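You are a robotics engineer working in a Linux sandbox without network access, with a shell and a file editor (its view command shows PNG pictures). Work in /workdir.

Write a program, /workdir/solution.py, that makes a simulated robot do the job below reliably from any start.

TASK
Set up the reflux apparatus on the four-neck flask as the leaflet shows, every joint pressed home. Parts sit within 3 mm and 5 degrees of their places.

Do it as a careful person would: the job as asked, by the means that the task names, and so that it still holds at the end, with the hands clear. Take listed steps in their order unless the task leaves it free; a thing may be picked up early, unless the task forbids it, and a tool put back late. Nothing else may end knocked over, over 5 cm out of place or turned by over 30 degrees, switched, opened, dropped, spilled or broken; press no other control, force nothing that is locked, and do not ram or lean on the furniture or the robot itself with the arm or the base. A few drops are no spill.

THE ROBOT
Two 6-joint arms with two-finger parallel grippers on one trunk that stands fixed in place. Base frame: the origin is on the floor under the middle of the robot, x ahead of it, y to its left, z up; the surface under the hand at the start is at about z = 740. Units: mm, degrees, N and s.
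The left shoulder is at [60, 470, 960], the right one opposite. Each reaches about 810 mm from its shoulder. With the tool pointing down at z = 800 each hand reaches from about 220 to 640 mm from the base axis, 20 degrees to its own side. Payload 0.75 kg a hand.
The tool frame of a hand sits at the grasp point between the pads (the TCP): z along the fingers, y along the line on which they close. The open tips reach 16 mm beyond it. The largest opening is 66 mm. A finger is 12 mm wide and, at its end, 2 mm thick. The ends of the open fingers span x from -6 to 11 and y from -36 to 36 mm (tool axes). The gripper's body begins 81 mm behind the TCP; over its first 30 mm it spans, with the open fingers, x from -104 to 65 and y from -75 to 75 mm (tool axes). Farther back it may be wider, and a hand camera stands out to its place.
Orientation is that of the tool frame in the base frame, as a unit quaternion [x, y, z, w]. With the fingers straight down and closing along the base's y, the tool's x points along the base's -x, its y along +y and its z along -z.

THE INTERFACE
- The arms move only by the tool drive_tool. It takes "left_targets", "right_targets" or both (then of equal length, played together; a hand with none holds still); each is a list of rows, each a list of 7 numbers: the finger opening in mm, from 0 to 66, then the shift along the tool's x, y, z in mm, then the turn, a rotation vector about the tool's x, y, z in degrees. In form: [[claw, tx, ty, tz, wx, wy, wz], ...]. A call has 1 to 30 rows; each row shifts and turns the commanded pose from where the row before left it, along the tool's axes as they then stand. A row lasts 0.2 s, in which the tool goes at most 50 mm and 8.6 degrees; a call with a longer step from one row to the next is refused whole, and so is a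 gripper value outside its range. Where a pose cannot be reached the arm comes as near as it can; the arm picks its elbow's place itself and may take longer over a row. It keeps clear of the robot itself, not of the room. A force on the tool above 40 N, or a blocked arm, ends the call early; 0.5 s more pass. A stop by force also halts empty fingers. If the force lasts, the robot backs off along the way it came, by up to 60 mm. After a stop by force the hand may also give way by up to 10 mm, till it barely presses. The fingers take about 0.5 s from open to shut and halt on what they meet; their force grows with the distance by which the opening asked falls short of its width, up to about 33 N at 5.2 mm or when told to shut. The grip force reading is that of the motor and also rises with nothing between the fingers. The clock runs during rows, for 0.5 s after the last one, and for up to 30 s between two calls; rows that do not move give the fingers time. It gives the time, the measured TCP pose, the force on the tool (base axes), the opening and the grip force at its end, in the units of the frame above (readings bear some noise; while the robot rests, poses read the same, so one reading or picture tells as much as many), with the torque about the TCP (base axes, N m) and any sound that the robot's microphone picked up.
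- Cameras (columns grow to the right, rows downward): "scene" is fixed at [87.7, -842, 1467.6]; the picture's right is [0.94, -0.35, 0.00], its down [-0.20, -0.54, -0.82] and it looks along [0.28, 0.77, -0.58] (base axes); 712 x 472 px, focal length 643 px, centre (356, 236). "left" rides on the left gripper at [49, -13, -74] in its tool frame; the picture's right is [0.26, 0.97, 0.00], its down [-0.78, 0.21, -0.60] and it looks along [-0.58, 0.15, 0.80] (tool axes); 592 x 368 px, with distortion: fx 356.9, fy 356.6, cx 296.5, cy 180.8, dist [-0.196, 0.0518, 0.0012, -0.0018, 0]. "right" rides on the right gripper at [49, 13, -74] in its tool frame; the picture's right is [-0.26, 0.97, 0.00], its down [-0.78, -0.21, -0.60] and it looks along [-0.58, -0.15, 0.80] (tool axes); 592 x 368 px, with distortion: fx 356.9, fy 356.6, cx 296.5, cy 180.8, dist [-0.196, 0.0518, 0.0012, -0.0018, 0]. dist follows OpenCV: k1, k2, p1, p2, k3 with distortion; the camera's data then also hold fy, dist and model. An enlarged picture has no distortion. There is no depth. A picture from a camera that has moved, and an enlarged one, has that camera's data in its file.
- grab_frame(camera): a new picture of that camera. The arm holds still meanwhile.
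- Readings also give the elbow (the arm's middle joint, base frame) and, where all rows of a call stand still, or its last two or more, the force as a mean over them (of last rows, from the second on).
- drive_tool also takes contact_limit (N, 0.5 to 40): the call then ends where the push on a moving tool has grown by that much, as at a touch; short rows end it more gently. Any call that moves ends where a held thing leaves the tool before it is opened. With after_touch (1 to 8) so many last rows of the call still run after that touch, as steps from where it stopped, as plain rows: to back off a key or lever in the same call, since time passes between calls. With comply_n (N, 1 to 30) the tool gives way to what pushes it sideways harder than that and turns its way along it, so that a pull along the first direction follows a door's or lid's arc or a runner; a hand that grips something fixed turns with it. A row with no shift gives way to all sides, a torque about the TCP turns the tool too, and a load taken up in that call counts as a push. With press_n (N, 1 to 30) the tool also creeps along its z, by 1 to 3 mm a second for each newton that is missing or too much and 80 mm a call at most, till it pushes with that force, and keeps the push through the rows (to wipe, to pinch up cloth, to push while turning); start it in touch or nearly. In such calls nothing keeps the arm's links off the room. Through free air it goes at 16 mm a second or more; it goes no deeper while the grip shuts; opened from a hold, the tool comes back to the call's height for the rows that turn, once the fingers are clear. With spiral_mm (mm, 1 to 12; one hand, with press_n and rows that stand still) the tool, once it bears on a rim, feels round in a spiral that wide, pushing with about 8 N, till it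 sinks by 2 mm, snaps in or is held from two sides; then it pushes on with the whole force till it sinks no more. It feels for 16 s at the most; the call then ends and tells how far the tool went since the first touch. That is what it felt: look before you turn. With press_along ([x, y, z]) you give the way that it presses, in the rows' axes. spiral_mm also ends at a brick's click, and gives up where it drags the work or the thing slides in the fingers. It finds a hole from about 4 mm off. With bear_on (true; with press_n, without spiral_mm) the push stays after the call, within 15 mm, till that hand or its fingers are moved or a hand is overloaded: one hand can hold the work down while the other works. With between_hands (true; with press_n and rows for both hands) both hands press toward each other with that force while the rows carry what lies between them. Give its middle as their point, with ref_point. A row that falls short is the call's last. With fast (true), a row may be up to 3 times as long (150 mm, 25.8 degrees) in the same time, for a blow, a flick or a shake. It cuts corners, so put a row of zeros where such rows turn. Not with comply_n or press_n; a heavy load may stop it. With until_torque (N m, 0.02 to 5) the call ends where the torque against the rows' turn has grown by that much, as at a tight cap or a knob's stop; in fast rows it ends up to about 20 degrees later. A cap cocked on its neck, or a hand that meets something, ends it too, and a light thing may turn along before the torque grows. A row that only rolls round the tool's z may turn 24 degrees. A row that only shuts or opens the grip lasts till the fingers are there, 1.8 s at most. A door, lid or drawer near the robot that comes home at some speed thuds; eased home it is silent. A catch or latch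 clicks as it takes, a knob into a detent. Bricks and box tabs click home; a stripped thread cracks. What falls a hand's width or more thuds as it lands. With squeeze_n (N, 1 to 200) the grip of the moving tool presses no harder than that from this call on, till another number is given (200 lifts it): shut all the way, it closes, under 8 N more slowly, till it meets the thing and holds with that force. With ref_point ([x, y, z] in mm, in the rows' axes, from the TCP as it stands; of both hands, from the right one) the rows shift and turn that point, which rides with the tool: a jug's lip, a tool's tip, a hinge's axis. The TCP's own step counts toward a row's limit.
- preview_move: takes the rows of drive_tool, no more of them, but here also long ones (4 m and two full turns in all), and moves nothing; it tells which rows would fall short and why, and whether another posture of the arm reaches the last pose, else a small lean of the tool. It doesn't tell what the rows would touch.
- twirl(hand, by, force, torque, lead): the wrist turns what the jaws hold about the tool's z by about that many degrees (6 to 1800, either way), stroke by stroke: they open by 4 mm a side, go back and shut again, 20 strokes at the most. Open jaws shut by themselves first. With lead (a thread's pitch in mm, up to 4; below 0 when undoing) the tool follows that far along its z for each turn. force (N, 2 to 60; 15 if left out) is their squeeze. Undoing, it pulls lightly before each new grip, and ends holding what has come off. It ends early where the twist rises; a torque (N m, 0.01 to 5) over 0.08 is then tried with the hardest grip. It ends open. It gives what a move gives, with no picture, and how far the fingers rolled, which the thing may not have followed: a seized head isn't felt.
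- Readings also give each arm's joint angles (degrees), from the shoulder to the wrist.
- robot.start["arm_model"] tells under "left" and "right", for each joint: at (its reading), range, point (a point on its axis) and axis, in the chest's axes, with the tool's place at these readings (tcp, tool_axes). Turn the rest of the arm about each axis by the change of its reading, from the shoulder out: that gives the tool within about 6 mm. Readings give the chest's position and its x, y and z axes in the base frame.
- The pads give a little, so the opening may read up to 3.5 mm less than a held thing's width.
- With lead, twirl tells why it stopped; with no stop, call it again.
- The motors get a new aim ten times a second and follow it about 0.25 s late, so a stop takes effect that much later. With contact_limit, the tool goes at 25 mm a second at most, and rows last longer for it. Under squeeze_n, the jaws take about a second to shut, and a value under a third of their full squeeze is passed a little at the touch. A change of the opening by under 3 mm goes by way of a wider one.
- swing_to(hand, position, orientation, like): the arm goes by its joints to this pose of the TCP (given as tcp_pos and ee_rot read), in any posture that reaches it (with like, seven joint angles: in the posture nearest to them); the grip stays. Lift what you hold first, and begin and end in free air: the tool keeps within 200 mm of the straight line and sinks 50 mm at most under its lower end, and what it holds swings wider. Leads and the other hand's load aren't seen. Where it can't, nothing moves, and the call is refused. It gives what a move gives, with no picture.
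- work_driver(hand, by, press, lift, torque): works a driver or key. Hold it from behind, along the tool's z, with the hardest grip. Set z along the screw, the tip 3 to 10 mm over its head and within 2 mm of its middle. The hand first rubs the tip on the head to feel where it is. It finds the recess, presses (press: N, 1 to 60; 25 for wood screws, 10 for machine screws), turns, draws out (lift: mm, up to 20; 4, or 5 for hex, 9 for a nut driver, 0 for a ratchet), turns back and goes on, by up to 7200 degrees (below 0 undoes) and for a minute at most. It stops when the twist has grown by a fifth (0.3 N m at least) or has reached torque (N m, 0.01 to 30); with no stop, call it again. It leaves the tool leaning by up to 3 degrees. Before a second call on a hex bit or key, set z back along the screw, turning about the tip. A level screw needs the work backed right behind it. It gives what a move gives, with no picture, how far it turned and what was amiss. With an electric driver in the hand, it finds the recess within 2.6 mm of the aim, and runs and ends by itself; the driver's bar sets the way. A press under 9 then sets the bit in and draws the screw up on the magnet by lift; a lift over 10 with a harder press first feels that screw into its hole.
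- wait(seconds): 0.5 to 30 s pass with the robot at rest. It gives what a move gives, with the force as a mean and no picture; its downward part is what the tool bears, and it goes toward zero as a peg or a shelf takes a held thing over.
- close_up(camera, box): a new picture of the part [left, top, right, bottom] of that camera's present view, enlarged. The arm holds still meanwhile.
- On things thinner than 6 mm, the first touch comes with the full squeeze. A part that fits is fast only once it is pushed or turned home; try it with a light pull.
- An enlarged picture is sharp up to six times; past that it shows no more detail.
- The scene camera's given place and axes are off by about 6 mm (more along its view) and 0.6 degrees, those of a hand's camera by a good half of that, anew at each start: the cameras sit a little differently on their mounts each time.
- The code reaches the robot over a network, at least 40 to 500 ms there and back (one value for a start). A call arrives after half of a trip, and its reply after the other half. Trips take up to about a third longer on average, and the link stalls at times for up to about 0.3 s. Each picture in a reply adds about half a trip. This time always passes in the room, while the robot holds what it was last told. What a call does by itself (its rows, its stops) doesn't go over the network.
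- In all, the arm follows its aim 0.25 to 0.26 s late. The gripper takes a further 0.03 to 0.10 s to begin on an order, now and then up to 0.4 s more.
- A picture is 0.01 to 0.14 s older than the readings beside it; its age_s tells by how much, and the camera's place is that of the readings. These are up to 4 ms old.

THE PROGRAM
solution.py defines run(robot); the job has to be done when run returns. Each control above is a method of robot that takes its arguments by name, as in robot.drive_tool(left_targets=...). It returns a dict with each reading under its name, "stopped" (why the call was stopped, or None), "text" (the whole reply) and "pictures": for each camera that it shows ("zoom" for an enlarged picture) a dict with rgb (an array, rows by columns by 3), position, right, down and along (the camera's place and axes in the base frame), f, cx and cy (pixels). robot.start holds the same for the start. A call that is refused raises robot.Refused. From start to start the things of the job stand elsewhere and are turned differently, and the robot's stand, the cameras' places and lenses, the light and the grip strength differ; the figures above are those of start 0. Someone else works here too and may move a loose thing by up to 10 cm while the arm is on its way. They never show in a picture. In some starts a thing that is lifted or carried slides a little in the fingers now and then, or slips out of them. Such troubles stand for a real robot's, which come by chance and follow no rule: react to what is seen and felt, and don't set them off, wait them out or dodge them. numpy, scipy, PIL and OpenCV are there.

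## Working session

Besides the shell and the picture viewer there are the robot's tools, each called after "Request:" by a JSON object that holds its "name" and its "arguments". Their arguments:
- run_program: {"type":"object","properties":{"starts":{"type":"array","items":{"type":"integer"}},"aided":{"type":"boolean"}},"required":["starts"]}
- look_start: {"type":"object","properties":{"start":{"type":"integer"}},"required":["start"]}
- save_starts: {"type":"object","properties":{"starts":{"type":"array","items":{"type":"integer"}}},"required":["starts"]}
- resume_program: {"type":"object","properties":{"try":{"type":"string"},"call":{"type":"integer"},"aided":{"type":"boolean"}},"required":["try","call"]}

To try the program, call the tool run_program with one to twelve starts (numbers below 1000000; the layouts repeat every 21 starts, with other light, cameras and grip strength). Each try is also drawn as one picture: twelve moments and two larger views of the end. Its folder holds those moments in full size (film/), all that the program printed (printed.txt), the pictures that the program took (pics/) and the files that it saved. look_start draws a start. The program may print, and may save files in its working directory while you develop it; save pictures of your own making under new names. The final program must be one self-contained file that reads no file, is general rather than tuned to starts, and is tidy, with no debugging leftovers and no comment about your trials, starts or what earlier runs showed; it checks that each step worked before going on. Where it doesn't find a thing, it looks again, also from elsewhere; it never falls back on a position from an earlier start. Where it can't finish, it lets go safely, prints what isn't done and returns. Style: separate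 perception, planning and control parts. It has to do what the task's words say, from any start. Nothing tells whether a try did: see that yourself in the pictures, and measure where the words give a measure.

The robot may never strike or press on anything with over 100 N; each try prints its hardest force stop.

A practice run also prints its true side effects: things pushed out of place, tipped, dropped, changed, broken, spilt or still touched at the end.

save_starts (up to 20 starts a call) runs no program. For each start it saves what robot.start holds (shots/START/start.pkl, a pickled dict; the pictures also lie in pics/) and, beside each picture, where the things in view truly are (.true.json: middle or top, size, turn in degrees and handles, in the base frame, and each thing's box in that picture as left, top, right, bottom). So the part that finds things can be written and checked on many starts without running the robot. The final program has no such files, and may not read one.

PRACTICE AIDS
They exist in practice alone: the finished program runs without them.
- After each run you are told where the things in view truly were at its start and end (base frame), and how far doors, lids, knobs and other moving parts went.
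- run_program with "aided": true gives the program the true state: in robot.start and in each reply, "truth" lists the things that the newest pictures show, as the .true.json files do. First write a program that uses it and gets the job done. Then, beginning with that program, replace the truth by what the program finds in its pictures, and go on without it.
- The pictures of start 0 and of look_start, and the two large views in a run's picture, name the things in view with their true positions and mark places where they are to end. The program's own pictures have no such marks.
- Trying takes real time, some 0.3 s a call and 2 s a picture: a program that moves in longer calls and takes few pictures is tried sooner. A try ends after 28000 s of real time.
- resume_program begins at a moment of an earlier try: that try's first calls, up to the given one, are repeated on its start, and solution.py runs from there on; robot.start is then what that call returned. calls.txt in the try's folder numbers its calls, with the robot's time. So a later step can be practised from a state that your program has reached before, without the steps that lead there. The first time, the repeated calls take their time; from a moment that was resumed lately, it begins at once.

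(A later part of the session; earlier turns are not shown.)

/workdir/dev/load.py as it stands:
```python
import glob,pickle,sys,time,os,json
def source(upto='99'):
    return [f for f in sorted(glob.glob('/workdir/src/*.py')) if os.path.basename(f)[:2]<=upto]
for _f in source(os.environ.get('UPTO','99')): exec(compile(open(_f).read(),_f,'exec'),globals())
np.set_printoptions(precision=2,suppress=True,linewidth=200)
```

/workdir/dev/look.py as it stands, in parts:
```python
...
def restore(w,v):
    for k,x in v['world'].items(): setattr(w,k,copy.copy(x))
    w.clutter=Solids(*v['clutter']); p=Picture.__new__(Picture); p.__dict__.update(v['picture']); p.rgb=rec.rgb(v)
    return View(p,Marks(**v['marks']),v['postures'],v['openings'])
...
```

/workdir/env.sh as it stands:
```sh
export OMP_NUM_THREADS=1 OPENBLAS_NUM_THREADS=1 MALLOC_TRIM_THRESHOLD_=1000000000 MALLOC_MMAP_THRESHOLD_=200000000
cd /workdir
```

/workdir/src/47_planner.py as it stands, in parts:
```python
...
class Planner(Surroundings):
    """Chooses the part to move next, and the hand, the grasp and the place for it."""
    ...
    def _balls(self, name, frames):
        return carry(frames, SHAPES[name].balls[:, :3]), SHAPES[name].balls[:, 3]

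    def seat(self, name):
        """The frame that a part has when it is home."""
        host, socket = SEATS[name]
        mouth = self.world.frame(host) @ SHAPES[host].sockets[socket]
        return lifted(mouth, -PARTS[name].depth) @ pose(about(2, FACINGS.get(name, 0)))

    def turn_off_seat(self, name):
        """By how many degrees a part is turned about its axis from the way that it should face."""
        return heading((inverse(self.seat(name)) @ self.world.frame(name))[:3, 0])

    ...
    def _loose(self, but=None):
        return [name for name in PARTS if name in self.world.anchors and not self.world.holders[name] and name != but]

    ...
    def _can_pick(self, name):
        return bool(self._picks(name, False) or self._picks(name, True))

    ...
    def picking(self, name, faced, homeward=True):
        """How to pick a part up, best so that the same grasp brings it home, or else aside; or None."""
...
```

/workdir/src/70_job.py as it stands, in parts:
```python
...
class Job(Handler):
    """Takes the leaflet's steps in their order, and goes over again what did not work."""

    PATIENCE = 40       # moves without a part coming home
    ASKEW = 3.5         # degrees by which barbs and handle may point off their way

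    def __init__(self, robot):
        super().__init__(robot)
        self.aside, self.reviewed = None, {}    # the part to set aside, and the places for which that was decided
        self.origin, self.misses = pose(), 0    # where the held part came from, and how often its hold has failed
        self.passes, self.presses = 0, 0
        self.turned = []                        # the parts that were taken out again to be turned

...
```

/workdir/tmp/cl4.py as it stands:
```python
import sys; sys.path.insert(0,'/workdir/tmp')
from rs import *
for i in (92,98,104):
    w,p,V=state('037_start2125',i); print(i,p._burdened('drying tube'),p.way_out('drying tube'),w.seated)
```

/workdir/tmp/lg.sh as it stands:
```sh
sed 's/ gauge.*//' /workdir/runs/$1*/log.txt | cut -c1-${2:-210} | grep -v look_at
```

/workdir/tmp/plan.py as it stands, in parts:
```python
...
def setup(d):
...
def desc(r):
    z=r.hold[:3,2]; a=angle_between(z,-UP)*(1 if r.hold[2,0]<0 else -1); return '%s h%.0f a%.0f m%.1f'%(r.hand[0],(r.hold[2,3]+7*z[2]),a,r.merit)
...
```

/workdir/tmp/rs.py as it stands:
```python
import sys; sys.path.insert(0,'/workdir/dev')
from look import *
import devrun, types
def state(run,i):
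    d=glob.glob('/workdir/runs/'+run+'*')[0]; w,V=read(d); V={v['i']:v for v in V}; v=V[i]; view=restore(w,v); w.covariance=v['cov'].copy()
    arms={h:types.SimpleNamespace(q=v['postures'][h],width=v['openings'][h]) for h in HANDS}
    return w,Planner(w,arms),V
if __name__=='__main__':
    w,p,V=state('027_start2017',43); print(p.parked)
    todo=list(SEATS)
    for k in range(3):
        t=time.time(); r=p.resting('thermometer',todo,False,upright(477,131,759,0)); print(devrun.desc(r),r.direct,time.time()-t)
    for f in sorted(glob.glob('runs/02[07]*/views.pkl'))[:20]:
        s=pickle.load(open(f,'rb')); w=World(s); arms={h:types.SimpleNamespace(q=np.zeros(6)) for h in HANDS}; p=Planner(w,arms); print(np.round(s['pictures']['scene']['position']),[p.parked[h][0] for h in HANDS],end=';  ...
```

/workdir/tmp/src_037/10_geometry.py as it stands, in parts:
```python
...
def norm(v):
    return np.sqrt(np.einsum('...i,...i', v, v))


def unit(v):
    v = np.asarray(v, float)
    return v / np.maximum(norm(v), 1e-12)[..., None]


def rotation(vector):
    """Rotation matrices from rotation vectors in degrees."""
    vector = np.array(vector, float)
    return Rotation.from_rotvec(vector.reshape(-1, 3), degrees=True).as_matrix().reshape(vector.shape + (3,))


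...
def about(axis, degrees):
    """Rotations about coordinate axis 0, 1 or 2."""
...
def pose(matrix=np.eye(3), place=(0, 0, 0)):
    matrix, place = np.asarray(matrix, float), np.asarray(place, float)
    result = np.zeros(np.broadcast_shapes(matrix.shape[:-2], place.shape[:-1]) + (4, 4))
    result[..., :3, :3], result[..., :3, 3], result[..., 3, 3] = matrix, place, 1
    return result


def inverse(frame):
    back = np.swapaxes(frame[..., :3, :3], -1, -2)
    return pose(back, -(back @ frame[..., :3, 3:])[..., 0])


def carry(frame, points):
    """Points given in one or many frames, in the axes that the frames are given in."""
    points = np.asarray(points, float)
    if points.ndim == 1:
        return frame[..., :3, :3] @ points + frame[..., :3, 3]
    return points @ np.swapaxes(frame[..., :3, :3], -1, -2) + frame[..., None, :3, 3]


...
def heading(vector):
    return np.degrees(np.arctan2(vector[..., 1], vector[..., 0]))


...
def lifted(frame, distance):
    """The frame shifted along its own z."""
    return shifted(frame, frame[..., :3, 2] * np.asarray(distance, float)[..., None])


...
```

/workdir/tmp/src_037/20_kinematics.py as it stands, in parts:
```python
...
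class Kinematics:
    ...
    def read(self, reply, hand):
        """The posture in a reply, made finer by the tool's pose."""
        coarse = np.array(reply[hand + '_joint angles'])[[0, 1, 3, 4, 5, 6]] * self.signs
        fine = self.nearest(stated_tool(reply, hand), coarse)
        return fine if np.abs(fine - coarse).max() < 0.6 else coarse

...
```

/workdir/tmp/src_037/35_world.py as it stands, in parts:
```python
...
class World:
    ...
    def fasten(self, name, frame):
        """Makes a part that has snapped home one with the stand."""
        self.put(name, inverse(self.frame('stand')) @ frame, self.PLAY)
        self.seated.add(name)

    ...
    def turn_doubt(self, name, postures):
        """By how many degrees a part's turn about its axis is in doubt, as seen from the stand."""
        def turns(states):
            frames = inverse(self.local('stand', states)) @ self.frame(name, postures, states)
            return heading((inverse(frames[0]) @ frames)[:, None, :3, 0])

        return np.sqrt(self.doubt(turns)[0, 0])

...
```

```bash
cd /workdir; . ./env.sh; python3 - <<'E'
import sys; sys.path.insert(0,'/workdir/dev')
from ed import *
p='src/47_planner.py'
between(p,'    def _loose(self','        bearing, lean = comb','''    def _loose(self, but=None):
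        return [name for name in PARTS if name in self.world.anchors and not self.world.holders[name] and name != but]

    def _sunk(self, name, host):
        """By how many mm a part's tip stands in one of a thing's sockets."""
        host_frame = inverse(self.world.frame(name)) @ self.world.frame(host)
        mouths = [carry(host_frame, mouth[:3, 3]) for mouth in SHAPES[host].sockets.values()]
        return max((z for x, y, z in mouths if np.hypot(x, y) < 8 and 0 < z < PARTS[name].depth + 5), default=0)

    def _burdened(self, name):
        """Whether a loose part rests on this one."""
        centres, radii = self._balls(name, self.world.frame(name))
        for second in self._loose(name):
            others, sizes = self._balls(second, self.world.frame(second))
            between = others[:, None] - centres
            gaps = norm(between) - radii - sizes[:, None]
            above = gaps.min() < 2 and unit(between.reshape(-1, 3)[gaps.argmin()])[2] > 0.5
            if above and second not in self.world.seated and not self._sunk(name, second):
                return True
        return False

    def way_out(self, name):
        """The straight move that frees a part from where it rests, or None."""
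        frame = self.world.frame(name)
        if self._burdened(name):
            return None
        for host in self.world.anchors:
            if host != name and not self.world.holders[host] and (sunk := self._sunk(name, host)):
                return frame[:3, 2] * (sunk + HOVER)
''')
E
python3 tmp/cl4.py; cat > tmp/loose.py <<'E'
import sys; sys.path.insert(0,'/workdir/tmp')
from plan import *
rng=np.random.default_rng(0)
for d in sys.argv[1:]:
    w,p,arms=setup(d); out=[]; t0=time.process_time()
    for name in SEATS:
        F=lifted(p.seat(name),rng.uniform(0,4))@pose(rotation(rng.normal(0,1,3))@about(2,0 if name in FACINGS else rng.uniform(0,360)),rng.normal(0,.5,3)); w.put(name,F,[1]*6)
        r=p.picking(name,name in FACINGS); out.append(name[:4]+' '+(desc(r)+' %s %.0f'%(r.direct,norm(r.lift)) if r else 'NONE'))
        w.fasten(name,p.seat(name))
    # all home: each one loose again
    late=[]
    for name in SEATS:
        w.put(name,p.seat(name),[1]*6); late.append(name[:4]+('+' if p._can_pick(name) else '-')); w.fasten(name,p.seat(name))
    print(d[-4:],w.frame('stand')[:2,3].round(),' | '.join(out),*late,round(time.process_time()-t0),flush=True)
E
python3 tmp/loose.py $(ls -d runs/*/fit.pkl | xargs -n1 dirname | head -8)
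```

```text
92 False [-0.48 -0.26 43.81] {'condenser', 'funnel', 'septum', 'adapter'}
98 False [-0.53 -0.48 44.08] {'condenser', 'funnel', 'septum', 'adapter'}
104 False [-0.34 -0.28 44.79] {'condenser', 'funnel', 'septum', 'adapter'}
1008 [ 400. -150.] adap r h46 a0 m19.4 True 41 | sept r h40 a0 m18.2 True 42 | cond r h96 a-55 m19.2 True 47 | funn l h128 a20 m19.1 True 41 | dryi r h60 a20 m19.3 True 41 | stop l h43 a20 m18.3 True 40 | ther r h164 a0 m19.1 True 155 adap+ sept+ cond+ funn+ dryi+ stop+ ther+ 30
1009 [400. -50.] adap r h46 a0 m19.3 True 43 | sept r h43 a20 m17.8 True 45 | cond r h96 a-55 m19.2 True 48 | funn l h89 a-55 m19.1 True 43 | dryi r h57 a-55 m19.1 True 40 | stop l h39 a0 m18.5 True 41 | ther r h164 a0 m19.1 True 152 adap+ sept+ cond+ funn+ dryi+ stop+ ther+ 31
1010 [ 450. -100.] adap r h49 a-20 m18.8 True 42 | sept r h40 a0 m18.1 True 41 | cond r h96 a-55 m19.2 True 47 | funn l h89 a-55 m19.2 True 42 | dryi r h57 a-55 m19.1 True 42 | stop l h43 a20 m18.4 True 41 | ther r h165 a20 m19.1 True 156 adap+ sept+ cond+ funn+ dryi+ stop+ ther+ 24
1011 [450. 100.] adap r h47 a20 m19.1 True 42 | sept l h40 a0 m18.1 True 43 | cond l h96 a-55 m19.2 True 49 | funn l h128 a20 m19.2 True 42 | dryi l h57 a-55 m19.1 True 41 | stop l h43 a20 m18.5 True 44 | ther r h165 a20 m18.9 True 153 adap+ sept+ cond+ funn+ dryi+ stop+ ther+ 24
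1012 [450.  50.] adap r h47 a20 m19.2 True 43 | sept r h43 a20 m17.8 True 43 | cond l h96 a-55 m19.1 True 48 | funn l h128 a20 m19.2 True 41 | dryi l h57 a-55 m19.0 True 43 | stop l h39 a0 m18.6 True 41 | ther r h165 a20 m19.0 True 156 adap+ sept+ cond+ funn+ dryi+ stop+ ther+ 25
1013 [450.   0.] adap r h46 a0 m19.2 True 40 | sept r h40 a0 m18.1 True 42 | cond r h96 a-55 m19.1 True 49 | funn l h128 a20 m19.2 True 41 | dryi r h61 a55 m19.0 True 41 | stop l h39 a0 m18.5 True 43 | ther r h165 a20 m19.0 True 155 adap+ sept+ cond+ funn+ dryi+ stop+ ther+ 26
1014 [450. 100.] adap l h46 a-40 m18.7 True 44 | sept l h40 a0 m18.2 True 43 | cond l h96 a-55 m19.2 True 48 | funn l h89 a-55 m19.3 True 44 | dryi l h57 a-55 m19.1 True 42 | stop l h43 a20 m18.4 True 44 | ther r h165 a20 m18.9 True 154 adap+ sept+ cond+ funn+ dryi+ stop+ ther+ 23
1015 [ 450. -200.] adap r h47 a20 m19.3 True 41 | sept r h40 a0 m18.3 True 40 | cond r h96 a-55 m19.2 True 46 | funn r h89 a-55 m19.1 True 44 | dryi r h60 a20 m19.3 True 41 | stop r h36 a-70 m18.0 True 43 | ther r h165 a20 m19.0 True 153 adap+ sept+ cond+ funn+ dryi+ stop+ ther+ 24xargs: dirname: terminated by signal 13
```

```bash
cd /workdir; . ./env.sh; timeout 570 python3 tmp/plan.py $(ls -d runs/*/fit.pkl | sed 's#/fit.pkl##' | head -12) | cut -c1-260
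```

```text
1008 17 [] 
1009 56 [] funn r h164 a-40 m21.9 REST rack [ 294. -231.] 1 True | ther r h163 a-70 m15.3 REST stand [263. 256.] 0 True
1010 34 [] adap r h17 a-90 m8.1 REST stand [ 294. -139.] 0 True | cond l h120 a-50 m24.4 >>r h59 a-70 m8.4/8.3
1011 16 [] 
1012 26 [] stop r h35 a20 m10.8 REST rack [ 360. -188.] 1 True
1013 15 [] 
1014 13 [] 
1015 55 [] funn r h166 a70 m20.8 REST rack [ 514. -400.] 1 True | dryi r h57 a-40 m20.2 REST rack [ 346. -400.] 1 True
1016 17 [] 
1017 13 [] 
1018 44 [] dryi r h58 a-20 m21.3 REST rack [ 482. -420.] 1 True | funn r h167 a20 m24.2 >>l h88 a-70 m8.2/8.3
1019 16 [] 
```

```bash
cd /workdir; . ./env.sh; timeout 570 python3 tmp/plan.py $(ls -d runs/*/fit.pkl | sed 's#/fit.pkl##' | tail -8) | cut -c1-260; cat tmp/e.log
```

```text
1020 16 [] 
1021 16 [] 
1022 32 [] cond r h172 a-40 m24.4 >>l h108 a-55 m8.3/8.3
1023 21 [] sept r h9 a170 m23.7 >>l h40 a0 m8.4/8.4
1024 23 [] funn l h116 a30 m24.3 >>r h88 a-90 m8.5/8.3
1025 19 [] 
1026 34 [] cond r h171 a-55 m16.4 REST stand [306. 149.] 1 True
1027 26 [] stop r h32 a-30 m10.9 REST rack [ 287. -153.] 1 True
8820 131
3000 981 0.431 held 0.76 seated 0.90 inverted 0.86 recall 0.899 median 1.17 p90 3.07 false/pic 3.85
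6001 1545 0.429 held 0.80 seated 0.92 inverted 0.86 recall 0.903 median 1.26 p90 3.40 false/pic 3.86
9000 2315 0.419 held 0.82 seated 0.92 inverted 0.86 recall 0.909 median 1.17 p90 3.24 false/pic 3.36
```

Request:
{"name": "run_program", "arguments": {"starts": [2133,2134,2135,2136,2137,2138,2139,2140,2146,2143], "aided": true}}

```text
start 2133: the program ran to its end; ended at 777 s after 360 calls; force stops 0; side effects: none; picture: runs/038_start2133/film.png
truly, at the start (base frame, mm): red septum middle [455.0, -51.0, 761.0], turned -32.0 degrees; thermometer adapter middle [541.0, -24.0, 769.0], turned -14.0 degrees; dropping funnel middle [327.0, -90.0, 830.0], turned -71.0 degrees; bulb condenser middle [324.0, 123.0, 834.0], turned -117.0 degrees; yellow thermometer middle [435.0, 74.0, 861.0], turned -78.0 degrees; green stopper middle [401.0, -39.0, 762.0], turned 96.0 degrees; drying tube middle [407.0, -277.0, 783.0], turned -30.0 degrees; glassware holder middle [435.0, 74.0, 782.0], turned -78.0 degrees; scrap tray middle [365.0, 295.0, 754.0], turned -90.0 degrees; glassware holder middle [430.0, -350.0, 759.0], turned -90.0 degrees; clogged cartridge middle [520.0, 280.0, 770.0], turned -90.0 degrees
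truly, at the end (base frame, mm): red septum middle [403.0, -150.0, 880.0], turned -59.0 degrees; thermometer adapter middle [450.0, -200.0, 887.0], turned -49.0 degrees; dropping funnel middle [446.0, -72.0, 942.0], turned -90.0 degrees; bulb condenser middle [460.0, -150.0, 961.0], turned -89.0 degrees; yellow thermometer middle [450.0, -198.0, 882.0], turned -116.0 degrees; green stopper middle [450.0, -32.0, 1019.0], turned 115.0 degrees; drying tube middle [450.0, -150.0, 1072.0], turned -73.0 degrees; clamp knob middle [350.0, 430.0, 754.0], turned -90.0 degrees; filter base middle [460.0, 530.0, 817.0], turned -90.0 degrees; pressure plate middle [350.0, 640.0, 751.0], turned -90.0 degrees; filter hood middle [500.0, 390.0, 784.0], turned -90.0 degrees; scrap tray middle [365.0, 295.0, 754.0], turned -90.0 degrees; clogged cartridge middle [520.0, 280.0, 770.0], turned -90.0 degrees; leaflet middle [689.0, 530.0, 873.0], turned -90.0 degrees
The adapter is home.
The septum is home.
The condenser is home.
The funnel is home.
The drying tube is home.
The stopper is home.
The thermometer is home.
The apparatus is set up.

start 2134: the program ran to its end; ended at 709 s after 400 calls; force stops 0; side effects: none; picture: runs/038_start2134/film.png
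truly, at the start (base frame, mm): red septum middle [281.0, -120.0, 761.0], turned -165.0 degrees; thermometer adapter middle [466.0, -129.0, 781.0], turned 148.0 degrees; dropping funnel middle [395.0, 86.0, 830.0], turned 147.0 degrees; bulb condenser middle [512.0, 148.0, 834.0], turned -148.0 degrees; yellow thermometer middle [364.0, 152.0, 861.0], turned -101.0 degrees; green stopper middle [277.0, -370.0, 762.0], turned -85.0 degrees; drying tube middle [511.0, -301.0, 754.0], turned 145.0 degrees; glassware holder middle [373.0, -238.0, 759.0], turned -104.0 degrees; glassware holder middle [364.0, 152.0, 782.0], turned -101.0 degrees; leaflet middle [639.0, -182.0, 873.0], turned -91.0 degrees; scrap tray middle [315.0, 345.0, 754.0], turned -90.0 degrees; clogged cartridge middle [470.0, 330.0, 770.0], turned -90.0 degrees
truly, at the end (base frame, mm): red septum middle [353.0, -100.0, 880.0], turned -136.0 degrees; thermometer adapter middle [400.0, -150.0, 887.0], turned 170.0 degrees; dropping funnel middle [397.0, -22.0, 942.0], turned -91.0 degrees; bulb condenser middle [410.0, -100.0, 961.0], turned -89.0 degrees; yellow thermometer middle [400.0, -148.0, 882.0], turned -166.0 degrees; green stopper middle [400.0, 18.0, 1019.0], turned -172.0 degrees; drying tube middle [400.0, -100.0, 1072.0], turned -114.0 degrees; clamp knob middle [300.0, 480.0, 754.0], turned -90.0 degrees; filter hood middle [450.0, 440.0, 784.0], turned -90.0 degrees; filter base middle [410.0, 580.0, 817.0], turned -90.0 degrees; scrap tray middle [315.0, 345.0, 754.0], turned -90.0 degrees; pressure plate middle [300.0, 690.0, 751.0], turned -90.0 degrees; clogged cartridge middle [470.0, 330.0, 770.0], turned -90.0 degrees; leaflet middle [639.0, 580.0, 873.0], turned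 -90.0 degrees; glassware holder middle [373.0, -238.0, 759.0], turned -104.0 degrees
The adapter is home.
The septum is home.
The condenser is home.
The funnel is home.
The drying tube is home.
The stopper is home.
The thermometer is home.
The apparatus is set up.

start 2135: the program ran to its end; ended at 824 s after 402 calls; force stops 0; side effects: none; picture: runs/038_start2135/film.png
truly, at the start (base frame, mm): red septum middle [401.0, -337.0, 761.0], turned -90.0 degrees; thermometer adapter middle [477.0, -145.0, 769.0], turned -61.0 degrees; dropping funnel middle [282.0, 77.0, 830.0], turned 93.0 degrees; bulb condenser middle [405.0, -210.0, 780.0], turned -18.0 degrees; yellow thermometer middle [395.0, 195.0, 861.0], turned -101.0 degrees; green stopper middle [456.0, -217.0, 778.0], turned 124.0 degrees; drying tube middle [234.0, -290.0, 754.0], turned 95.0 degrees; glassware holder middle [395.0, 195.0, 782.0], turned -101.0 degrees; glassware holder middle [399.0, -258.0, 759.0], turned -89.0 degrees
truly, at the end (base frame, mm): red septum middle [353.0, -50.0, 880.0], turned -35.0 degrees; thermometer adapter middle [400.0, -100.0, 887.0], turned -42.0 degrees; dropping funnel middle [396.0, 29.0, 942.0], turned -90.0 degrees; bulb condenser middle [411.0, -50.0, 961.0], turned -89.0 degrees; yellow thermometer middle [400.0, -98.0, 882.0], turned -154.0 degrees; green stopper middle [400.0, 68.0, 1019.0], turned 179.0 degrees; drying tube middle [400.0, -50.0, 1072.0], turned -115.0 degrees; clamp knob middle [300.0, 530.0, 754.0], turned -90.0 degrees; filter hood middle [450.0, 490.0, 784.0], turned -90.0 degrees; filter base middle [410.0, 630.0, 817.0], turned -90.0 degrees; scrap tray middle [315.0, 395.0, 754.0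], turned -90.0 degrees; red gasket middle [300.0, -810.0, 769.0], turned -90.0 degrees; clogged cartridge middle [470.0, 380.0, 770.0], turned -90.0 degrees; pressure plate middle [300.0, 740.0, 751.0], turned -90.0 degrees; parts board middle [365.0, -810.0, 755.0], turned -90.0 degrees; leaflet middle [638.0, 630.0, 873.0], turned -90.0 degrees
The adapter is home.
The septum is home.
The condenser is home.
The funnel is home.
The drying tube is home.
The stopper is home.
The thermometer is home.
The apparatus is set up.

start 2136: the program ran to its end; ended at 647 s after 384 calls; force stops 0; side effects: none; picture: runs/038_start2136/film.png
truly, at the start (base frame, mm): red septum middle [298.0, -205.0, 761.0], turned -34.0 degrees; thermometer adapter middle [306.0, 55.0, 769.0], turned 53.0 degrees; dropping funnel middle [563.0, 365.0, 830.0], turned -162.0 degrees; bulb condenser middle [316.0, 202.0, 834.0], turned -148.0 degrees; yellow thermometer middle [544.0, 303.0, 861.0], turned -97.0 degrees; green stopper middle [451.0, 5.0, 762.0], turned 144.0 degrees; drying tube middle [459.0, 219.0, 754.0], turned 2.0 degrees; glassware holder middle [405.0, -71.0, 759.0], turned -73.0 degrees
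truly, at the end (base frame, mm): red septum middle [403.0, 100.0, 880.0], turned 93.0 degrees; thermometer adapter middle [450.0, 50.0, 887.0], turned 17.0 degrees; dropping funnel middle [446.0, 178.0, 942.0], turned -90.0 degrees; bulb condenser middle [460.0, 100.0, 961.0], turned -90.0 degrees; yellow thermometer middle [450.0, 52.0, 882.0], turned -37.0 degrees; green stopper middle [450.0, 218.0, 1019.0], turned -169.0 degrees; drying tube middle [450.0, 100.0, 1072.0], turned -58.0 degrees; liner lid middle [375.0, -540.0, 747.0], turned -90.0 degrees; white liner middle [465.0, -540.0, 785.0], turned -90.0 degrees; red gasket middle [350.0, -660.0, 769.0], turned -90.0 degrees; parts board middle [415.0, -660.0, 755.0], turned -90.0 degrees; reactor head middle [460.0, -660.0, 781.0], turned -90.0 degrees
The adapter is home.
The septum is home.
The condenser is home.
The funnel is home.
The drying tube is home.
The stopper is home.
The thermometer is home.
The apparatus is set up.

start 2137: the program ran to its end; ended at 622 s after 368 calls; force stops 0; side effects: none; picture: runs/038_start2137/film.png
truly, at the start (base frame, mm): red septum middle [290.0, -56.0, 761.0], turned 93.0 degrees; thermometer adapter middle [379.0, -373.0, 769.0], turned 12.0 degrees; dropping funnel middle [519.0, -1.0, 830.0], turned 122.0 degrees; bulb condenser middle [306.0, 125.0, 834.0], turned -154.0 degrees; yellow thermometer middle [443.0, 138.0, 861.0], turned -67.0 degrees; green stopper middle [494.0, -164.0, 774.0], turned -160.0 degrees; drying tube middle [342.0, -171.0, 783.0], turned -5.0 degrees; glassware holder middle [443.0, 138.0, 782.0], turned -67.0 degrees; glassware holder middle [430.0, -300.0, 759.0], turned -90.0 degrees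; scrap tray middle [365.0, 345.0, 754.0], turned -90.0 degrees; leaflet middle [688.0, -194.0, 873.0], turned -93.0 degrees
truly, at the end (base frame, mm): red septum middle [403.0, -100.0, 880.0], turned 103.0 degrees; thermometer adapter middle [450.0, -150.0, 887.0], turned 0.0 degrees; dropping funnel middle [447.0, -22.0, 942.0], turned -91.0 degrees; bulb condenser middle [460.0, -100.0, 961.0], turned -90.0 degrees; yellow thermometer middle [450.0, -148.0, 882.0], turned -123.0 degrees; green stopper middle [450.0, 18.0, 1019.0], turned -166.0 degrees; drying tube middle [450.0, -100.0, 1072.0], turned 31.0 degrees; clamp knob middle [350.0, 480.0, 754.0], turned -90.0 degrees; filter base middle [460.0, 580.0, 817.0], turned -90.0 degrees; filter hood middle [500.0, 440.0, 784.0], turned -90.0 degrees; scrap tray middle [365.0, 345.0, 754.0], turned -90.0 degrees; pressure plate middle [350.0, 690.0, 751.0], turned -90.0 degrees; clogged cartridge middle [520.0, 330.0, 770.0], turned -90.0 degrees; leaflet middle [689.0, 580.0, 873.0], turned -90.0 degrees
The adapter is home.
The septum is home.
The condenser is home.
The funnel is home.
The drying tube is home.
The stopper is home.
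The thermometer is home.
The apparatus is set up.

start 2138: the program ran to its end; ended at 708 s after 371 calls; force stops 0; side effects: none; picture: runs/038_start2138/film.png
truly, at the start (base frame, mm): red septum middle [393.0, -264.0, 777.0], turned 178.0 degrees; thermometer adapter middle [295.0, -176.0, 769.0], turned -73.0 degrees; dropping funnel middle [288.0, 163.0, 846.0], turned -63.0 degrees; bulb condenser middle [492.0, 227.0, 834.0], turned 46.0 degrees; yellow thermometer middle [398.0, 142.0, 861.0], turned -81.0 degrees; green stopper middle [487.0, -316.0, 762.0], turned -78.0 degrees; drying tube middle [549.0, -181.0, 799.0], turned -27.0 degrees; glassware holder middle [443.0, -221.0, 759.0], turned -90.0 degrees; glassware holder middle [398.0, 142.0, 782.0], turned -81.0 degrees; leaflet middle [684.0, -164.0, 873.0], turned -90.0 degrees
truly, at the end (base frame, mm): red septum middle [403.0, -50.0, 880.0], turned -143.0 degrees; thermometer adapter middle [450.0, -100.0, 887.0], turned -103.0 degrees; dropping funnel middle [447.0, 28.0, 942.0], turned -92.0 degrees; bulb condenser middle [460.0, -50.0, 961.0], turned -89.0 degrees; yellow thermometer middle [450.0, -98.0, 882.0], turned -153.0 degrees; green stopper middle [450.0, 68.0, 1019.0], turned 50.0 degrees; drying tube middle [450.0, -50.0, 1072.0], turned -20.0 degrees; clamp knob middle [350.0, 530.0, 754.0], turned -90.0 degrees; filter hood middle [500.0, 490.0, 784.0], turned -90.0 degrees; scrap tray middle [365.0, 395.0, 754.0], turned -90.0 degrees; filter base middle [460.0, 630.0, 817.0], turned -90.0 degrees; clogged cartridge middle [520.0, 380.0, 770.0], turned -90.0 degrees; pressure plate middle [350.0, 740.0, 751.0], turned -90.0 degrees
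The adapter is home.
The septum is home.
The condenser is home.
The funnel is home.
The drying tube is home.
Going over it again: the stopper was not where it had been.
The stopper is home.
The thermometer is home.
The apparatus is set up.

start 2139: the program ran to its end; ended at 764 s after 420 calls; force stops 0; side effects: none; picture: runs/038_start2139/film.png
truly, at the start (base frame, mm): red septum middle [521.0, -248.0, 762.0], turned 50.0 degrees; thermometer adapter middle [343.0, -125.0, 769.0], turned 49.0 degrees; dropping funnel middle [401.0, 271.0, 846.0], turned -74.0 degrees; bulb condenser middle [503.0, -177.0, 775.0], turned -101.0 degrees; yellow thermometer middle [441.0, 225.0, 861.0], turned -109.0 degrees; green stopper middle [376.0, -31.0, 762.0], turned -118.0 degrees; drying tube middle [393.0, 86.0, 783.0], turned -131.0 degrees; glassware holder middle [441.0, 225.0, 782.0], turned -109.0 degrees; glassware holder middle [390.0, -236.0, 759.0], turned -82.0 degrees; scrap tray middle [365.0, 445.0, 754.0], turned -90.0 degrees; clogged cartridge middle [520.0, 430.0, 770.0], turned -90.0 degrees
truly, at the end (base frame, mm): red septum middle [403.0, 0.0, 880.0], turned 109.0 degrees; thermometer adapter middle [450.0, -50.0, 887.0], turned 27.0 degrees; dropping funnel middle [446.0, 78.0, 942.0], turned -90.0 degrees; bulb condenser middle [460.0, 0.0, 961.0], turned -91.0 degrees; yellow thermometer middle [450.0, -48.0, 882.0], turned -163.0 degrees; green stopper middle [450.0, 118.0, 1019.0], turned -75.0 degrees; drying tube middle [450.0, 0.0, 1072.0], turned 179.0 degrees; clamp knob middle [350.0, 580.0, 754.0], turned -90.0 degrees; scrap tray middle [365.0, 445.0, 754.0], turned -90.0 degrees; filter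 hood middle [500.0, 540.0, 784.0], turned -90.0 degrees; filter base middle [460.0, 680.0, 817.0], turned -90.0 degrees; clogged cartridge middle [520.0, 430.0, 770.0], turned -90.0 degrees; pressure plate middle [350.0, 790.0, 751.0], turned -90.0 degrees; glassware holder middle [390.0, -236.0, 759.0], turned -82.0 degrees; glassware holder middle [441.0, 225.0, 782.0], turned -109.0 degrees
The adapter is home.
Going over it again: things near the septum may have moved.
The septum is home.
The condenser is home.
The funnel is home.
The drying tube is home.
Going over it again: the stopper was not where it had been.
The stopper is home.
The thermometer is home.
The apparatus is set up.

start 2140: the program ran to its end; ended at 721 s after 406 calls; force stops 0; side effects: none; picture: runs/038_start2140/film.png
truly, at the start (base frame, mm): red septum middle [302.0, 41.0, 761.0], turned 87.0 degrees; thermometer adapter middle [298.0, -132.0, 785.0], turned -48.0 degrees; dropping funnel middle [581.0, 263.0, 830.0], turned 46.0 degrees; bulb condenser middle [361.0, -7.0, 846.0], turned -113.0 degrees; yellow thermometer middle [446.0, 249.0, 861.0], turned -104.0 degrees; green stopper middle [380.0, -239.0, 778.0], turned -48.0 degrees; drying tube middle [400.0, -108.0, 753.0], turned -25.0 degrees; glassware holder middle [362.0, -193.0, 759.0], turned -118.0 degrees; glassware holder middle [446.0, 249.0, 782.0], turned -104.0 degrees; leaflet middle [622.0, -57.0, 873.0], turned -90.0 degrees; clogged cartridge middle [470.0, 480.0, 770.0], turned -90.0 degrees; scrap tray middle [315.0, 495.0, 754.0], turned -90.0 degrees
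truly, at the end (base frame, mm): red septum middle [353.0, 50.0, 880.0], turned 62.0 degrees; thermometer adapter middle [400.0, 0.0, 887.0], turned -63.0 degrees; dropping funnel middle [396.0, 128.0, 942.0], turned -90.0 degrees; bulb condenser middle [410.0, 50.0, 961.0], turned -88.0 degrees; yellow thermometer middle [400.0, 2.0, 882.0], turned -101.0 degrees; green stopper middle [400.0, 168.0, 1019.0], turned 177.0 degrees; drying tube middle [400.0, 50.0, 1072.0], turned -127.0 degrees; scrap tray middle [315.0, 495.0, 754.0], turned -90.0 degrees; filter hood middle [450.0, 590.0, 784.0], turned -90.0 degrees; clamp knob middle [300.0, 630.0, 754.0], turned -90.0 degrees; clogged cartridge middle [470.0, 480.0, 770.0], turned -90.0 degrees; filter base middle [410.0, 730.0, 817.0], turned -90.0 degrees; glassware holder middle [362.0, -193.0, 759.0], turned -118.0 degrees; glassware holder middle [446.0, 249.0, 782.0], turned -104.0 degrees; pressure plate middle [300.0, 840.0, 751.0], turned -90.0 degrees
The adapter is home.
The septum is home.
The condenser is home.
The funnel is home.
The drying tube is home.
The stopper is home.
The thermometer is home.
The apparatus is set up.

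start 2146: the program ran to its end; ended at 891 s after 424 calls; force stops 0; side effects: none; picture: runs/038_start2146/film.png
truly, at the start (base frame, mm): red septum middle [407.0, -75.0, 761.0], turned 94.0 degrees; thermometer adapter middle [349.0, -247.0, 769.0], turned -124.0 degrees; dropping funnel middle [532.0, 364.0, 757.0], turned -100.0 degrees; bulb condenser middle [337.0, 73.0, 834.0], turned 124.0 degrees; yellow thermometer middle [467.0, 298.0, 861.0], turned -91.0 degrees; green stopper middle [549.0, -227.0, 762.0], turned 131.0 degrees; drying tube middle [328.0, -2.0, 783.0], turned 100.0 degrees; glassware holder middle [388.0, -185.0, 759.0], turned -85.0 degrees; glassware holder middle [467.0, 298.0, 782.0], turned -92.0 degrees; scrap tray middle [365.0, 495.0, 754.0], turned -90.0 degrees; clogged cartridge middle [520.0, 480.0, 770.0], turned -90.0 degrees
truly, at the end (base frame, mm): red septum middle [403.0, 50.0, 880.0], turned -150.0 degrees; thermometer adapter middle [450.0, 0.0, 887.0], turned -125.0 degrees; dropping funnel middle [447.0, 128.0, 942.0], turned -86.0 degrees; bulb condenser middle [460.0, 50.0, 961.0], turned -89.0 degrees; yellow thermometer middle [450.0, 2.0, 882.0], turned -124.0 degrees; green stopper middle [450.0, 168.0, 1019.0], turned 145.0 degrees; drying tube middle [450.0, 50.0, 1072.0], turned 101.0 degrees; scrap tray middle [365.0, 495.0, 754.0], turned -90.0 degrees; clamp knob middle [350.0, 630.0, 754.0], turned -90.0 degrees; filter hood middle [500.0, 590.0, 784.0], turned -90.0 degrees; clogged cartridge middle [520.0, 480.0, 770.0], turned -90.0 degrees; filter base middle [460.0, 730.0, 817.0], turned -90.0 degrees; glassware holder middle [467.0, 298.0, 782.0],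 turned -92.0 degrees; glassware holder middle [388.0, -185.0, 759.0], turned -85.0 degrees
The adapter is home.
The septum is home.
The condenser is home.
Going over it again: the left arm was stopped: stopped in row 7 (left hand): the held thing left the tool; the commanded pose is now the measured one.
Going over it again: the funnel sits otherwise in the fingers than it did.
The funnel is home.
The drying tube is home.
The stopper is home.
The thermometer is home.
The apparatus is set up.

start 2143: the program ran to its end; ended at 904 s after 468 calls; force stops 0; side effects: none; picture: runs/038_start2143/film.png
truly, at the start (base frame, mm): red septum middle [292.0, -115.0, 761.0], turned 5.0 degrees; thermometer adapter middle [272.0, -14.0, 769.0], turned -37.0 degrees; dropping funnel middle [440.0, 72.0, 830.0], turned -136.0 degrees; bulb condenser middle [394.0, 177.0, 834.0], turned 174.0 degrees; yellow thermometer middle [477.0, 128.0, 861.0], turned -82.0 degrees; green stopper middle [489.0, -15.0, 774.0], turned 7.0 degrees; drying tube middle [433.0, -296.0, 783.0], turned 10.0 degrees; filter base middle [410.0, 630.0, 817.0], turned -90.0 degrees; glassware holder middle [377.0, -237.0, 759.0], turned -94.0 degrees; pressure plate middle [300.0, 740.0, 751.0], turned -90.0 degrees; clamp knob middle [300.0, 530.0, 754.0], turned -90.0 degrees; filter hood middle [450.0, 490.0, 784.0], turned -90.0 degrees; leaflet middle [639.0, 630.0, 873.0], turned -90.0 degrees; leaflet middle [626.0, -170.0, 873.0], turned -91.0 degrees; scrap tray middle [315.0, 395.0, 754.0], turned -90.0 degrees; clogged cartridge middle [470.0, 380.0, 770.0], turned -90.0 degrees
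truly, at the end (base frame, mm): red septum middle [353.0, -50.0, 880.0], turned 30.0 degrees; thermometer adapter middle [400.0, -100.0, 887.0], turned -76.0 degrees; dropping funnel middle [397.0, 28.0, 942.0], turned -89.0 degrees; bulb condenser middle [410.0, -50.0, 961.0], turned -91.0 degrees; yellow thermometer middle [400.0, -98.0, 882.0], turned -94.0 degrees; green stopper middle [400.0, 68.0, 1019.0], turned -15.0 degrees; drying tube middle [400.0, -50.0, 1072.0], turned 60.0 degrees; clamp knob middle [300.0, 530.0, 754.0], turned -90.0 degrees; filter base middle [410.0, 630.0, 817.0], turned -90.0 degrees; white liner middle [415.0, -690.0, 785.0], turned -90.0 degrees; liner lid middle [325.0, -690.0, 747.0], turned -90.0 degrees; filter hood middle [450.0, 490.0, 784.0], turned -90.0 degrees; scrap tray middle [315.0, 395.0, 754.0], turned -90.0 degrees; red gasket middle [300.0, -810.0, 769.0], turned -90.0 degrees; glassware holder middle [377.0, -237.0, 759.0], turned -94.0 degrees; reactor head middle [410.0, -810.0, 781.0], turned -90.0 degrees
The adapter is home.
The septum is home.
Going over it again: things near the condenser may have moved.
The condenser is home.
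The funnel is home.
The drying tube is home.
The stopper is home.
The thermometer is home.
The apparatus is set up.
```

```bash
cd /workdir; . ./env.sh; tmp/lg.sh 038_start2146 230 | sed -n '/pick funnel/,/pick drying/p'; cat > tmp/yaw.py <<'E'
import sys; sys.path.insert(0,'/workdir/tmp')
from rs import *
for d in sorted(glob.glob('runs/'+sys.argv[1]+'*')):
    w,V=read(d); out=[]
    for n,tn in(('condenser','bulb condenser'),('funnel','dropping funnel')):
        seen=[v for v in V if n in v['world']['seated']]
        if not seen: continue
        tr=[t for v in seen for t in v['truth'] or [] if t['name']==tn][-1]; yaw=[x for k,x in tr.items() if k in('turn','yaw','turn_deg','turned')]
        e=[]
        for v in (seen[0],seen[min(4,len(seen)-1)],seen[-1]):
            restore(w,v); w.covariance=v['cov']; p=Planner.__new__(Planner); p.world=w; e.append('%5.1f±%.1f'%(p.turn_off_seat(n),w.turn_doubt(n,v['postures'])))
        out.append('%s true %4.1f est %s'%(n[:4],yaw[0]+90,' '.join(e)))
    print(d[-4:],' | '.join(out),'stand yaw %.1f'%heading(w.frame('stand')[:3,0]))
E
python3 tmp/yaw.py '03[5678]_'
```

```text
 158  326  45  pick funnel <l h166 a-50 o49 m15.7 stan [622, 336, 761] q[-21, 27, 135, 144, 30, -140]>
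 162  340  46     track funnel True v48 7/7/0 202:0.84; funn[1, 0, 0]
 164  344  46     track funnel True v49 7/6/1 173:0.90; funn[1, 0, 0]
 168  351  46    close [  8.5  -6.5 170.6] [  9.   -6.8 170.8] [  8.4  -6.6 169.5]
 168  351  46    width 23.5 of 22.8
 169  354  46   # drive_tool stopped in row 7 (left hand): the held thing left the tool; the commanded pose is now the measured one []
 169  354  46   !! the left arm was stopped: stopped in row 7 (left hand): the held thing left the tool; the commanded pose is now the measured one
 173  356  47  find funnel v50,51,52
 179  370  49   funn[0, 0, 1]
 184  381  51   over v56,57,58 adap 0.3/0.1 sept 0.2/0.0 cond 0.2/0.0
 184  381  51  pick funnel <l h178 a-55 o36 m9.6 stan [622, 337, 762] q[-16, 25, 136, 153, 23, -146]>
 187  392  52     track funnel True v59 7/7/0 199:0.83; funn[0, 0, 1]
 189  395  52     track funnel True v60 7/7/0 184:0.88; funn[1, 0, 1]
 193  402  52    close [  9.6  -5.6 182.1] [  9.7  -5.  182.4] [  9.4  -4.7 181.4]
 193  402  52    width 24.8 of 22.8
 196  404  53    track funnel True v61,62 7/4/0 59:0.78; 4/4/0 150:0.76; funn[3, 2, -1]
 196  404  53  put funnel <l h182 a-39 o52 m8.1 stan [452, 87, 861] q[-15, 30, 75, -62, 92, -57]>
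 201  424  57     track funnel True v63,64 7/4/0 105:0.53; 7/7/0 235:0.66; funn[-2, -3, 2]
 203  431  59     track funnel True v63,64,65 7/2/1 106:0.74; 7/7/0 232:0.59; 4/2/0 126:0.59; funn[0, 0, 0]
 203  431  59    !! the funnel sits otherwise in the fingers than it did
 203  431  59  put funnel <l h183 a-14 o52 m8.6 stan [452, 87, 861] q[-22, 20, 77, -40, 80, -70]>
 207  440  60     track funnel True v66,67 7/7/0 104:0.86; 7/4/0 237:0.85; funn[0, 0, 0]
 209  447  61     track funnel True v66,67,68 7/7/0 102:0.87; 7/4/0 237:0.84; 4/1/0 143:0.57; funn[0, 0, 0]
 209  447  61    aim sd 0.47 change [-0.1  0.3 -1.5 -1.4  0.8 -0.2]
 224  468  61    # drive_tool None ['heard: snap']
 224  468  61   descend 38:1.7/3.7 33:0.1/2.5 30:0.0/1.5 28:0.6/0.7 25:-1.0/0.8 23:0.5/1.5 21:0.5/2.3 18:-1.7/1.1 13:0.7/1.9 9:-0.9/0.9 4:-0.9/1.2 2:0.2/1.5 0:1.7/2.0 -2:2.9/3.3 -3:3.8/2.1 F [-2.  4.  6.] [ 0. -2.  1.]
 235  492  63   over v69,70,71 adap 0.3/0.1 sept 0.2/0.1 cond 0.3/0.0 funn 0.1/0.1
 235  492  64  pick drying tube <l h61 a40 o53 m19.1 stan [330, -2, 741] q[-71, 39, 92, 58, 41, -98]>
2081 cond true -2.0 est   0.2±3.0  -2.0±0.6  -1.3±0.3 | funn true -2.0 est  -1.0±3.0  -0.4±1.0  -1.5±0.3 stand yaw -0.1
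2101 cond true  0.0 est   1.9±3.0   0.9±0.7   1.0±0.2 | funn true  1.0 est   0.8±3.0   1.0±0.8   0.6±0.3 stand yaw 0.1
2102 cond true  1.0 est   0.2±3.0   0.2±0.6   0.5±0.2 | funn true -2.0 est  -0.1±3.0   0.7±1.0   0.1±0.4 stand yaw -0.2
2104 cond true  1.0 est  -0.5±3.0   1.1±0.6   0.3±0.2 | funn true  2.0 est   0.6±3.0   0.4±0.9   0.1±0.5 stand yaw -0.3
2107 cond true  2.0 est   0.5±3.0   1.1±0.6   1.1±0.2 | funn true  0.0 est   1.1±3.0   1.3±0.8   1.2±0.4 stand yaw 0.2
2110 cond true  0.0 est   0.1±3.0  -0.6±0.5  -0.6±0.2 | funn true  1.0 est   0.4±3.0   1.2±0.9   0.8±0.3 stand yaw 0.2
2114 cond true -1.0 est   0.3±3.0  -0.9±0.6  -0.4±0.2 | funn true  1.0 est   1.1±3.0   0.8±0.8   0.9±0.4 stand yaw -0.3
2115 cond true  2.0 est  -0.0±3.0   1.8±0.6   1.1±0.3 | funn true -1.0 est   0.6±3.0  -0.8±0.7  -1.0±0.4 stand yaw -0.3
2116 cond true  2.0 est   0.8±3.0   1.3±0.6   1.2±0.2 | funn true  0.0 est  -0.5±3.0  -0.4±0.9  -0.8±0.6 stand yaw 0.1
2118 cond true  0.0 est  -1.4±3.0   0.5±0.7  -0.6±0.2 | funn true  1.0 est   2.1±3.0   1.9±0.7   1.2±0.3 stand yaw -0.0
2100 cond true  3.0 est   1.1±3.0   1.9±0.7   1.9±0.2 | funn true -1.0 est   2.1±3.0   1.7±1.0   2.2±0.4 stand yaw 0.1
2103 cond true  0.0 est  -0.4±3.0   0.4±0.6  -0.2±0.2 | funn true  0.0 est  -0.5±3.0  -0.8±0.8  -0.4±0.3 stand yaw 0.3
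2105 cond true  0.0 est   2.9±3.0   0.1±0.6   0.6±0.2 | funn true -2.0 est  -1.4±3.0  -1.8±0.8  -1.5±0.3 stand yaw 0.2
2106 cond true  0.0 est  -0.5±3.0   0.6±0.6  -0.3±0.2 | funn true -1.0 est   1.2±3.0  -1.3±0.7  -1.6±0.5 stand yaw -0.0
2108 cond true  0.0 est   0.6±3.0  -0.4±0.6  -0.5±0.3 | funn true  1.0 est   1.0±3.0   1.5±0.8   1.5±0.3 stand yaw 0.2
2109 cond true  0.0 est   1.1±3.0   0.7±0.6   0.6±0.3 | funn true  1.0 est  -0.9±3.0  -0.1±0.8  -0.0±0.3 stand yaw -0.1
2111 cond true  0.0 est   1.5±3.0   0.1±0.6   0.5±0.3 | funn true  1.0 est   0.9±3.0   1.5±0.9   1.6±0.4 stand yaw 0.3
2119 cond true  2.0 est   0.3±3.0   2.4±0.7   1.2±0.3 | funn true  0.0 est  -0.4±3.0  -0.6±0.8  -0.7±0.5 stand yaw -0.0
2122 cond true  2.0 est  -0.6±3.0   1.2±0.6   1.2±0.3 | funn true -1.0 est   0.2±3.0  -1.1±0.8  -1.1±0.8 stand yaw 0.1
2123 cond true -2.0 est  -2.3±3.0  -2.7±0.6  -2.4±0.2 | funn true -2.0 est  -0.4±3.0  -1.8±0.9  -1.4±0.5 stand yaw -0.1
2124 cond true  1.0 est   0.9±3.0   1.9±0.7   1.3±0.3 | funn true  1.0 est  -0.1±3.0   0.7±0.8   0.5±0.5 stand yaw -0.1
2125 cond true  0.0 est  -5.4±3.0  -1.7±3.0  -0.5±0.2 | funn true -2.0 est  -0.9±3.0  -1.2±0.8  -1.6±0.4 stand yaw -0.1
2126 cond true  1.0 est   1.8±3.0   1.0±0.6   0.8±0.3 | funn true -1.0 est  -1.2±3.0  -1.0±0.8  -1.5±0.5 stand yaw 0.3
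2127 cond true  1.0 est   1.1±3.0   1.6±0.6   1.5±0.3 | funn true -1.0 est  -0.8±3.0  -0.4±0.7  -0.9±0.3 stand yaw 0.3
2128 cond true -1.0 est  -2.1±3.0  -1.6±0.5  -2.1±0.3 | funn true -1.0 est   1.8±3.0   1.4±1.0   1.4±0.5 stand yaw 0.1
2129 cond true  0.0 est  -0.9±3.0  -0.6±0.6  -0.8±0.2 | funn true  2.0 est  -0.1±3.0  -0.3±1.1   0.2±0.4 stand yaw -0.2
2130 cond true  1.0 est   1.1±3.0   2.3±0.8   1.2±0.3 | funn true -1.0 est  -0.8±3.0  -1.3±0.9  -1.3±0.4 stand yaw -0.4
2131 cond true  0.0 est  -1.1±3.0   0.4±0.7  -0.3±0.3 | funn true  1.0 est   2.4±3.0   1.8±1.0   1.4±0.5 stand yaw 0.5
2132 cond true -1.0 est  -0.8±3.0  -1.2±0.6  -1.4±0.2 | funn true  0.0 est  -0.5±3.0   0.2±0.8  -0.2±0.4 stand yaw 0.1
2133 cond true  1.0 est   0.3±3.0   0.5±0.6   0.6±0.2 | funn true  0.0 est  -0.9±3.0   0.4±0.8  -0.2±0.4 stand yaw 0.2
2134 cond true  1.0 est   0.4±3.0   0.9±0.5   0.8±0.2 | funn true -1.0 est   0.6±3.0  -1.2±0.8  -1.3±0.5 stand yaw -0.2
2135 cond true  1.0 est  -0.5±3.0  -0.4±0.6  -0.2±0.2 | funn true  0.0 est  -1.5±3.0  -0.2±0.9  -0.6±0.6 stand yaw -0.6
2136 cond true  0.0 est   0.9±3.0   0.9±0.6   0.8±0.2 | funn true  0.0 est  -1.1±3.0  -0.5±0.8  -0.5±0.3 stand yaw -0.2
2137 cond true  0.0 est  -0.8±3.0  -0.6±0.6  -0.7±0.3 | funn true -1.0 est   2.5±3.0  -0.0±0.9  -0.3±0.6 stand yaw 0.1
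2138 cond true  1.0 est   0.2±3.0   0.3±0.6   0.4±0.3 | funn true -2.0 est   1.0±3.0  -0.3±0.9  -0.3±0.4 stand yaw 0.2
2139 cond true -1.0 est  -0.8±3.0  -0.9±0.6  -1.0±0.2 | funn true  0.0 est  -1.4±3.0  -1.3±0.7  -1.3±0.3 stand yaw 0.5
2140 cond true  2.0 est   0.7±3.0   1.7±0.6   1.1±0.3 | funn true  0.0 est  -0.6±3.0  -0.1±0.9  -0.4±0.5 stand yaw 0.1
2143 cond true -1.0 est  -0.9±3.0  -1.5±0.6  -1.2±0.2 | funn true  1.0 est   0.1±3.0   0.9±0.8   0.7±0.3 stand yaw 0.4
2146 cond true  1.0 est  -0.0±3.0   1.9±0.6   0.8±0.3 | funn true  4.0 est   2.7±3.0   2.6±0.8   2.3±0.5 stand yaw -0.2
```

```bash
cd /workdir; . ./env.sh; sed -i 's/    ASKEW = 3.5         #/    ASKEW = 3.0         #/' src/70_job.py; grep -n "ASKEW =" src/70_job.py; cat tmp/e.log; df -h /workdir | tail -1; python3 -c "print([(s,s%21) for s in range(2144,2175)])"
```

```text
404:    ASKEW = 3.0         # degrees by which barbs and handle may point off their way
8820 131
3000 981 0.431 held 0.76 seated 0.90 inverted 0.86 recall 0.899 median 1.17 p90 3.07 false/pic 3.85
6001 1545 0.429 held 0.80 seated 0.92 inverted 0.86 recall 0.903 median 1.26 p90 3.40 false/pic 3.86
9000 2315 0.419 held 0.82 seated 0.92 inverted 0.86 recall 0.909 median 1.17 p90 3.24 false/pic 3.36
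12000 3032 0.407 held 0.82 seated 0.92 inverted 0.86 recall 0.909 median 1.13 p90 3.17 false/pic 3.36
15000 3880 0.388 held 0.86 seated 0.93 inverted 0.86 recall 0.917 median 1.17 p90 3.17 false/pic 3.24
/dev/vda        252G   11G   71G  14% /
[(2144, 2), (2145, 3), (2146, 4), (2147, 5), (2148, 6), (2149, 7), (2150, 8), (2151, 9), (2152, 10), (2153, 11), (2154, 12), (2155, 13), (2156, 14), (2157, 15), (2158, 16), (2159, 17), (2160, 18), (2161, 19), (2162, 20), (2163, 0), (2164, 1), (2165, 2), (2166, 3), (2167, 4), (2168, 5), (2169, 6), (2170, 7), (2171, 8), (2172, 9), (2173, 10), (2174, 11)]
```

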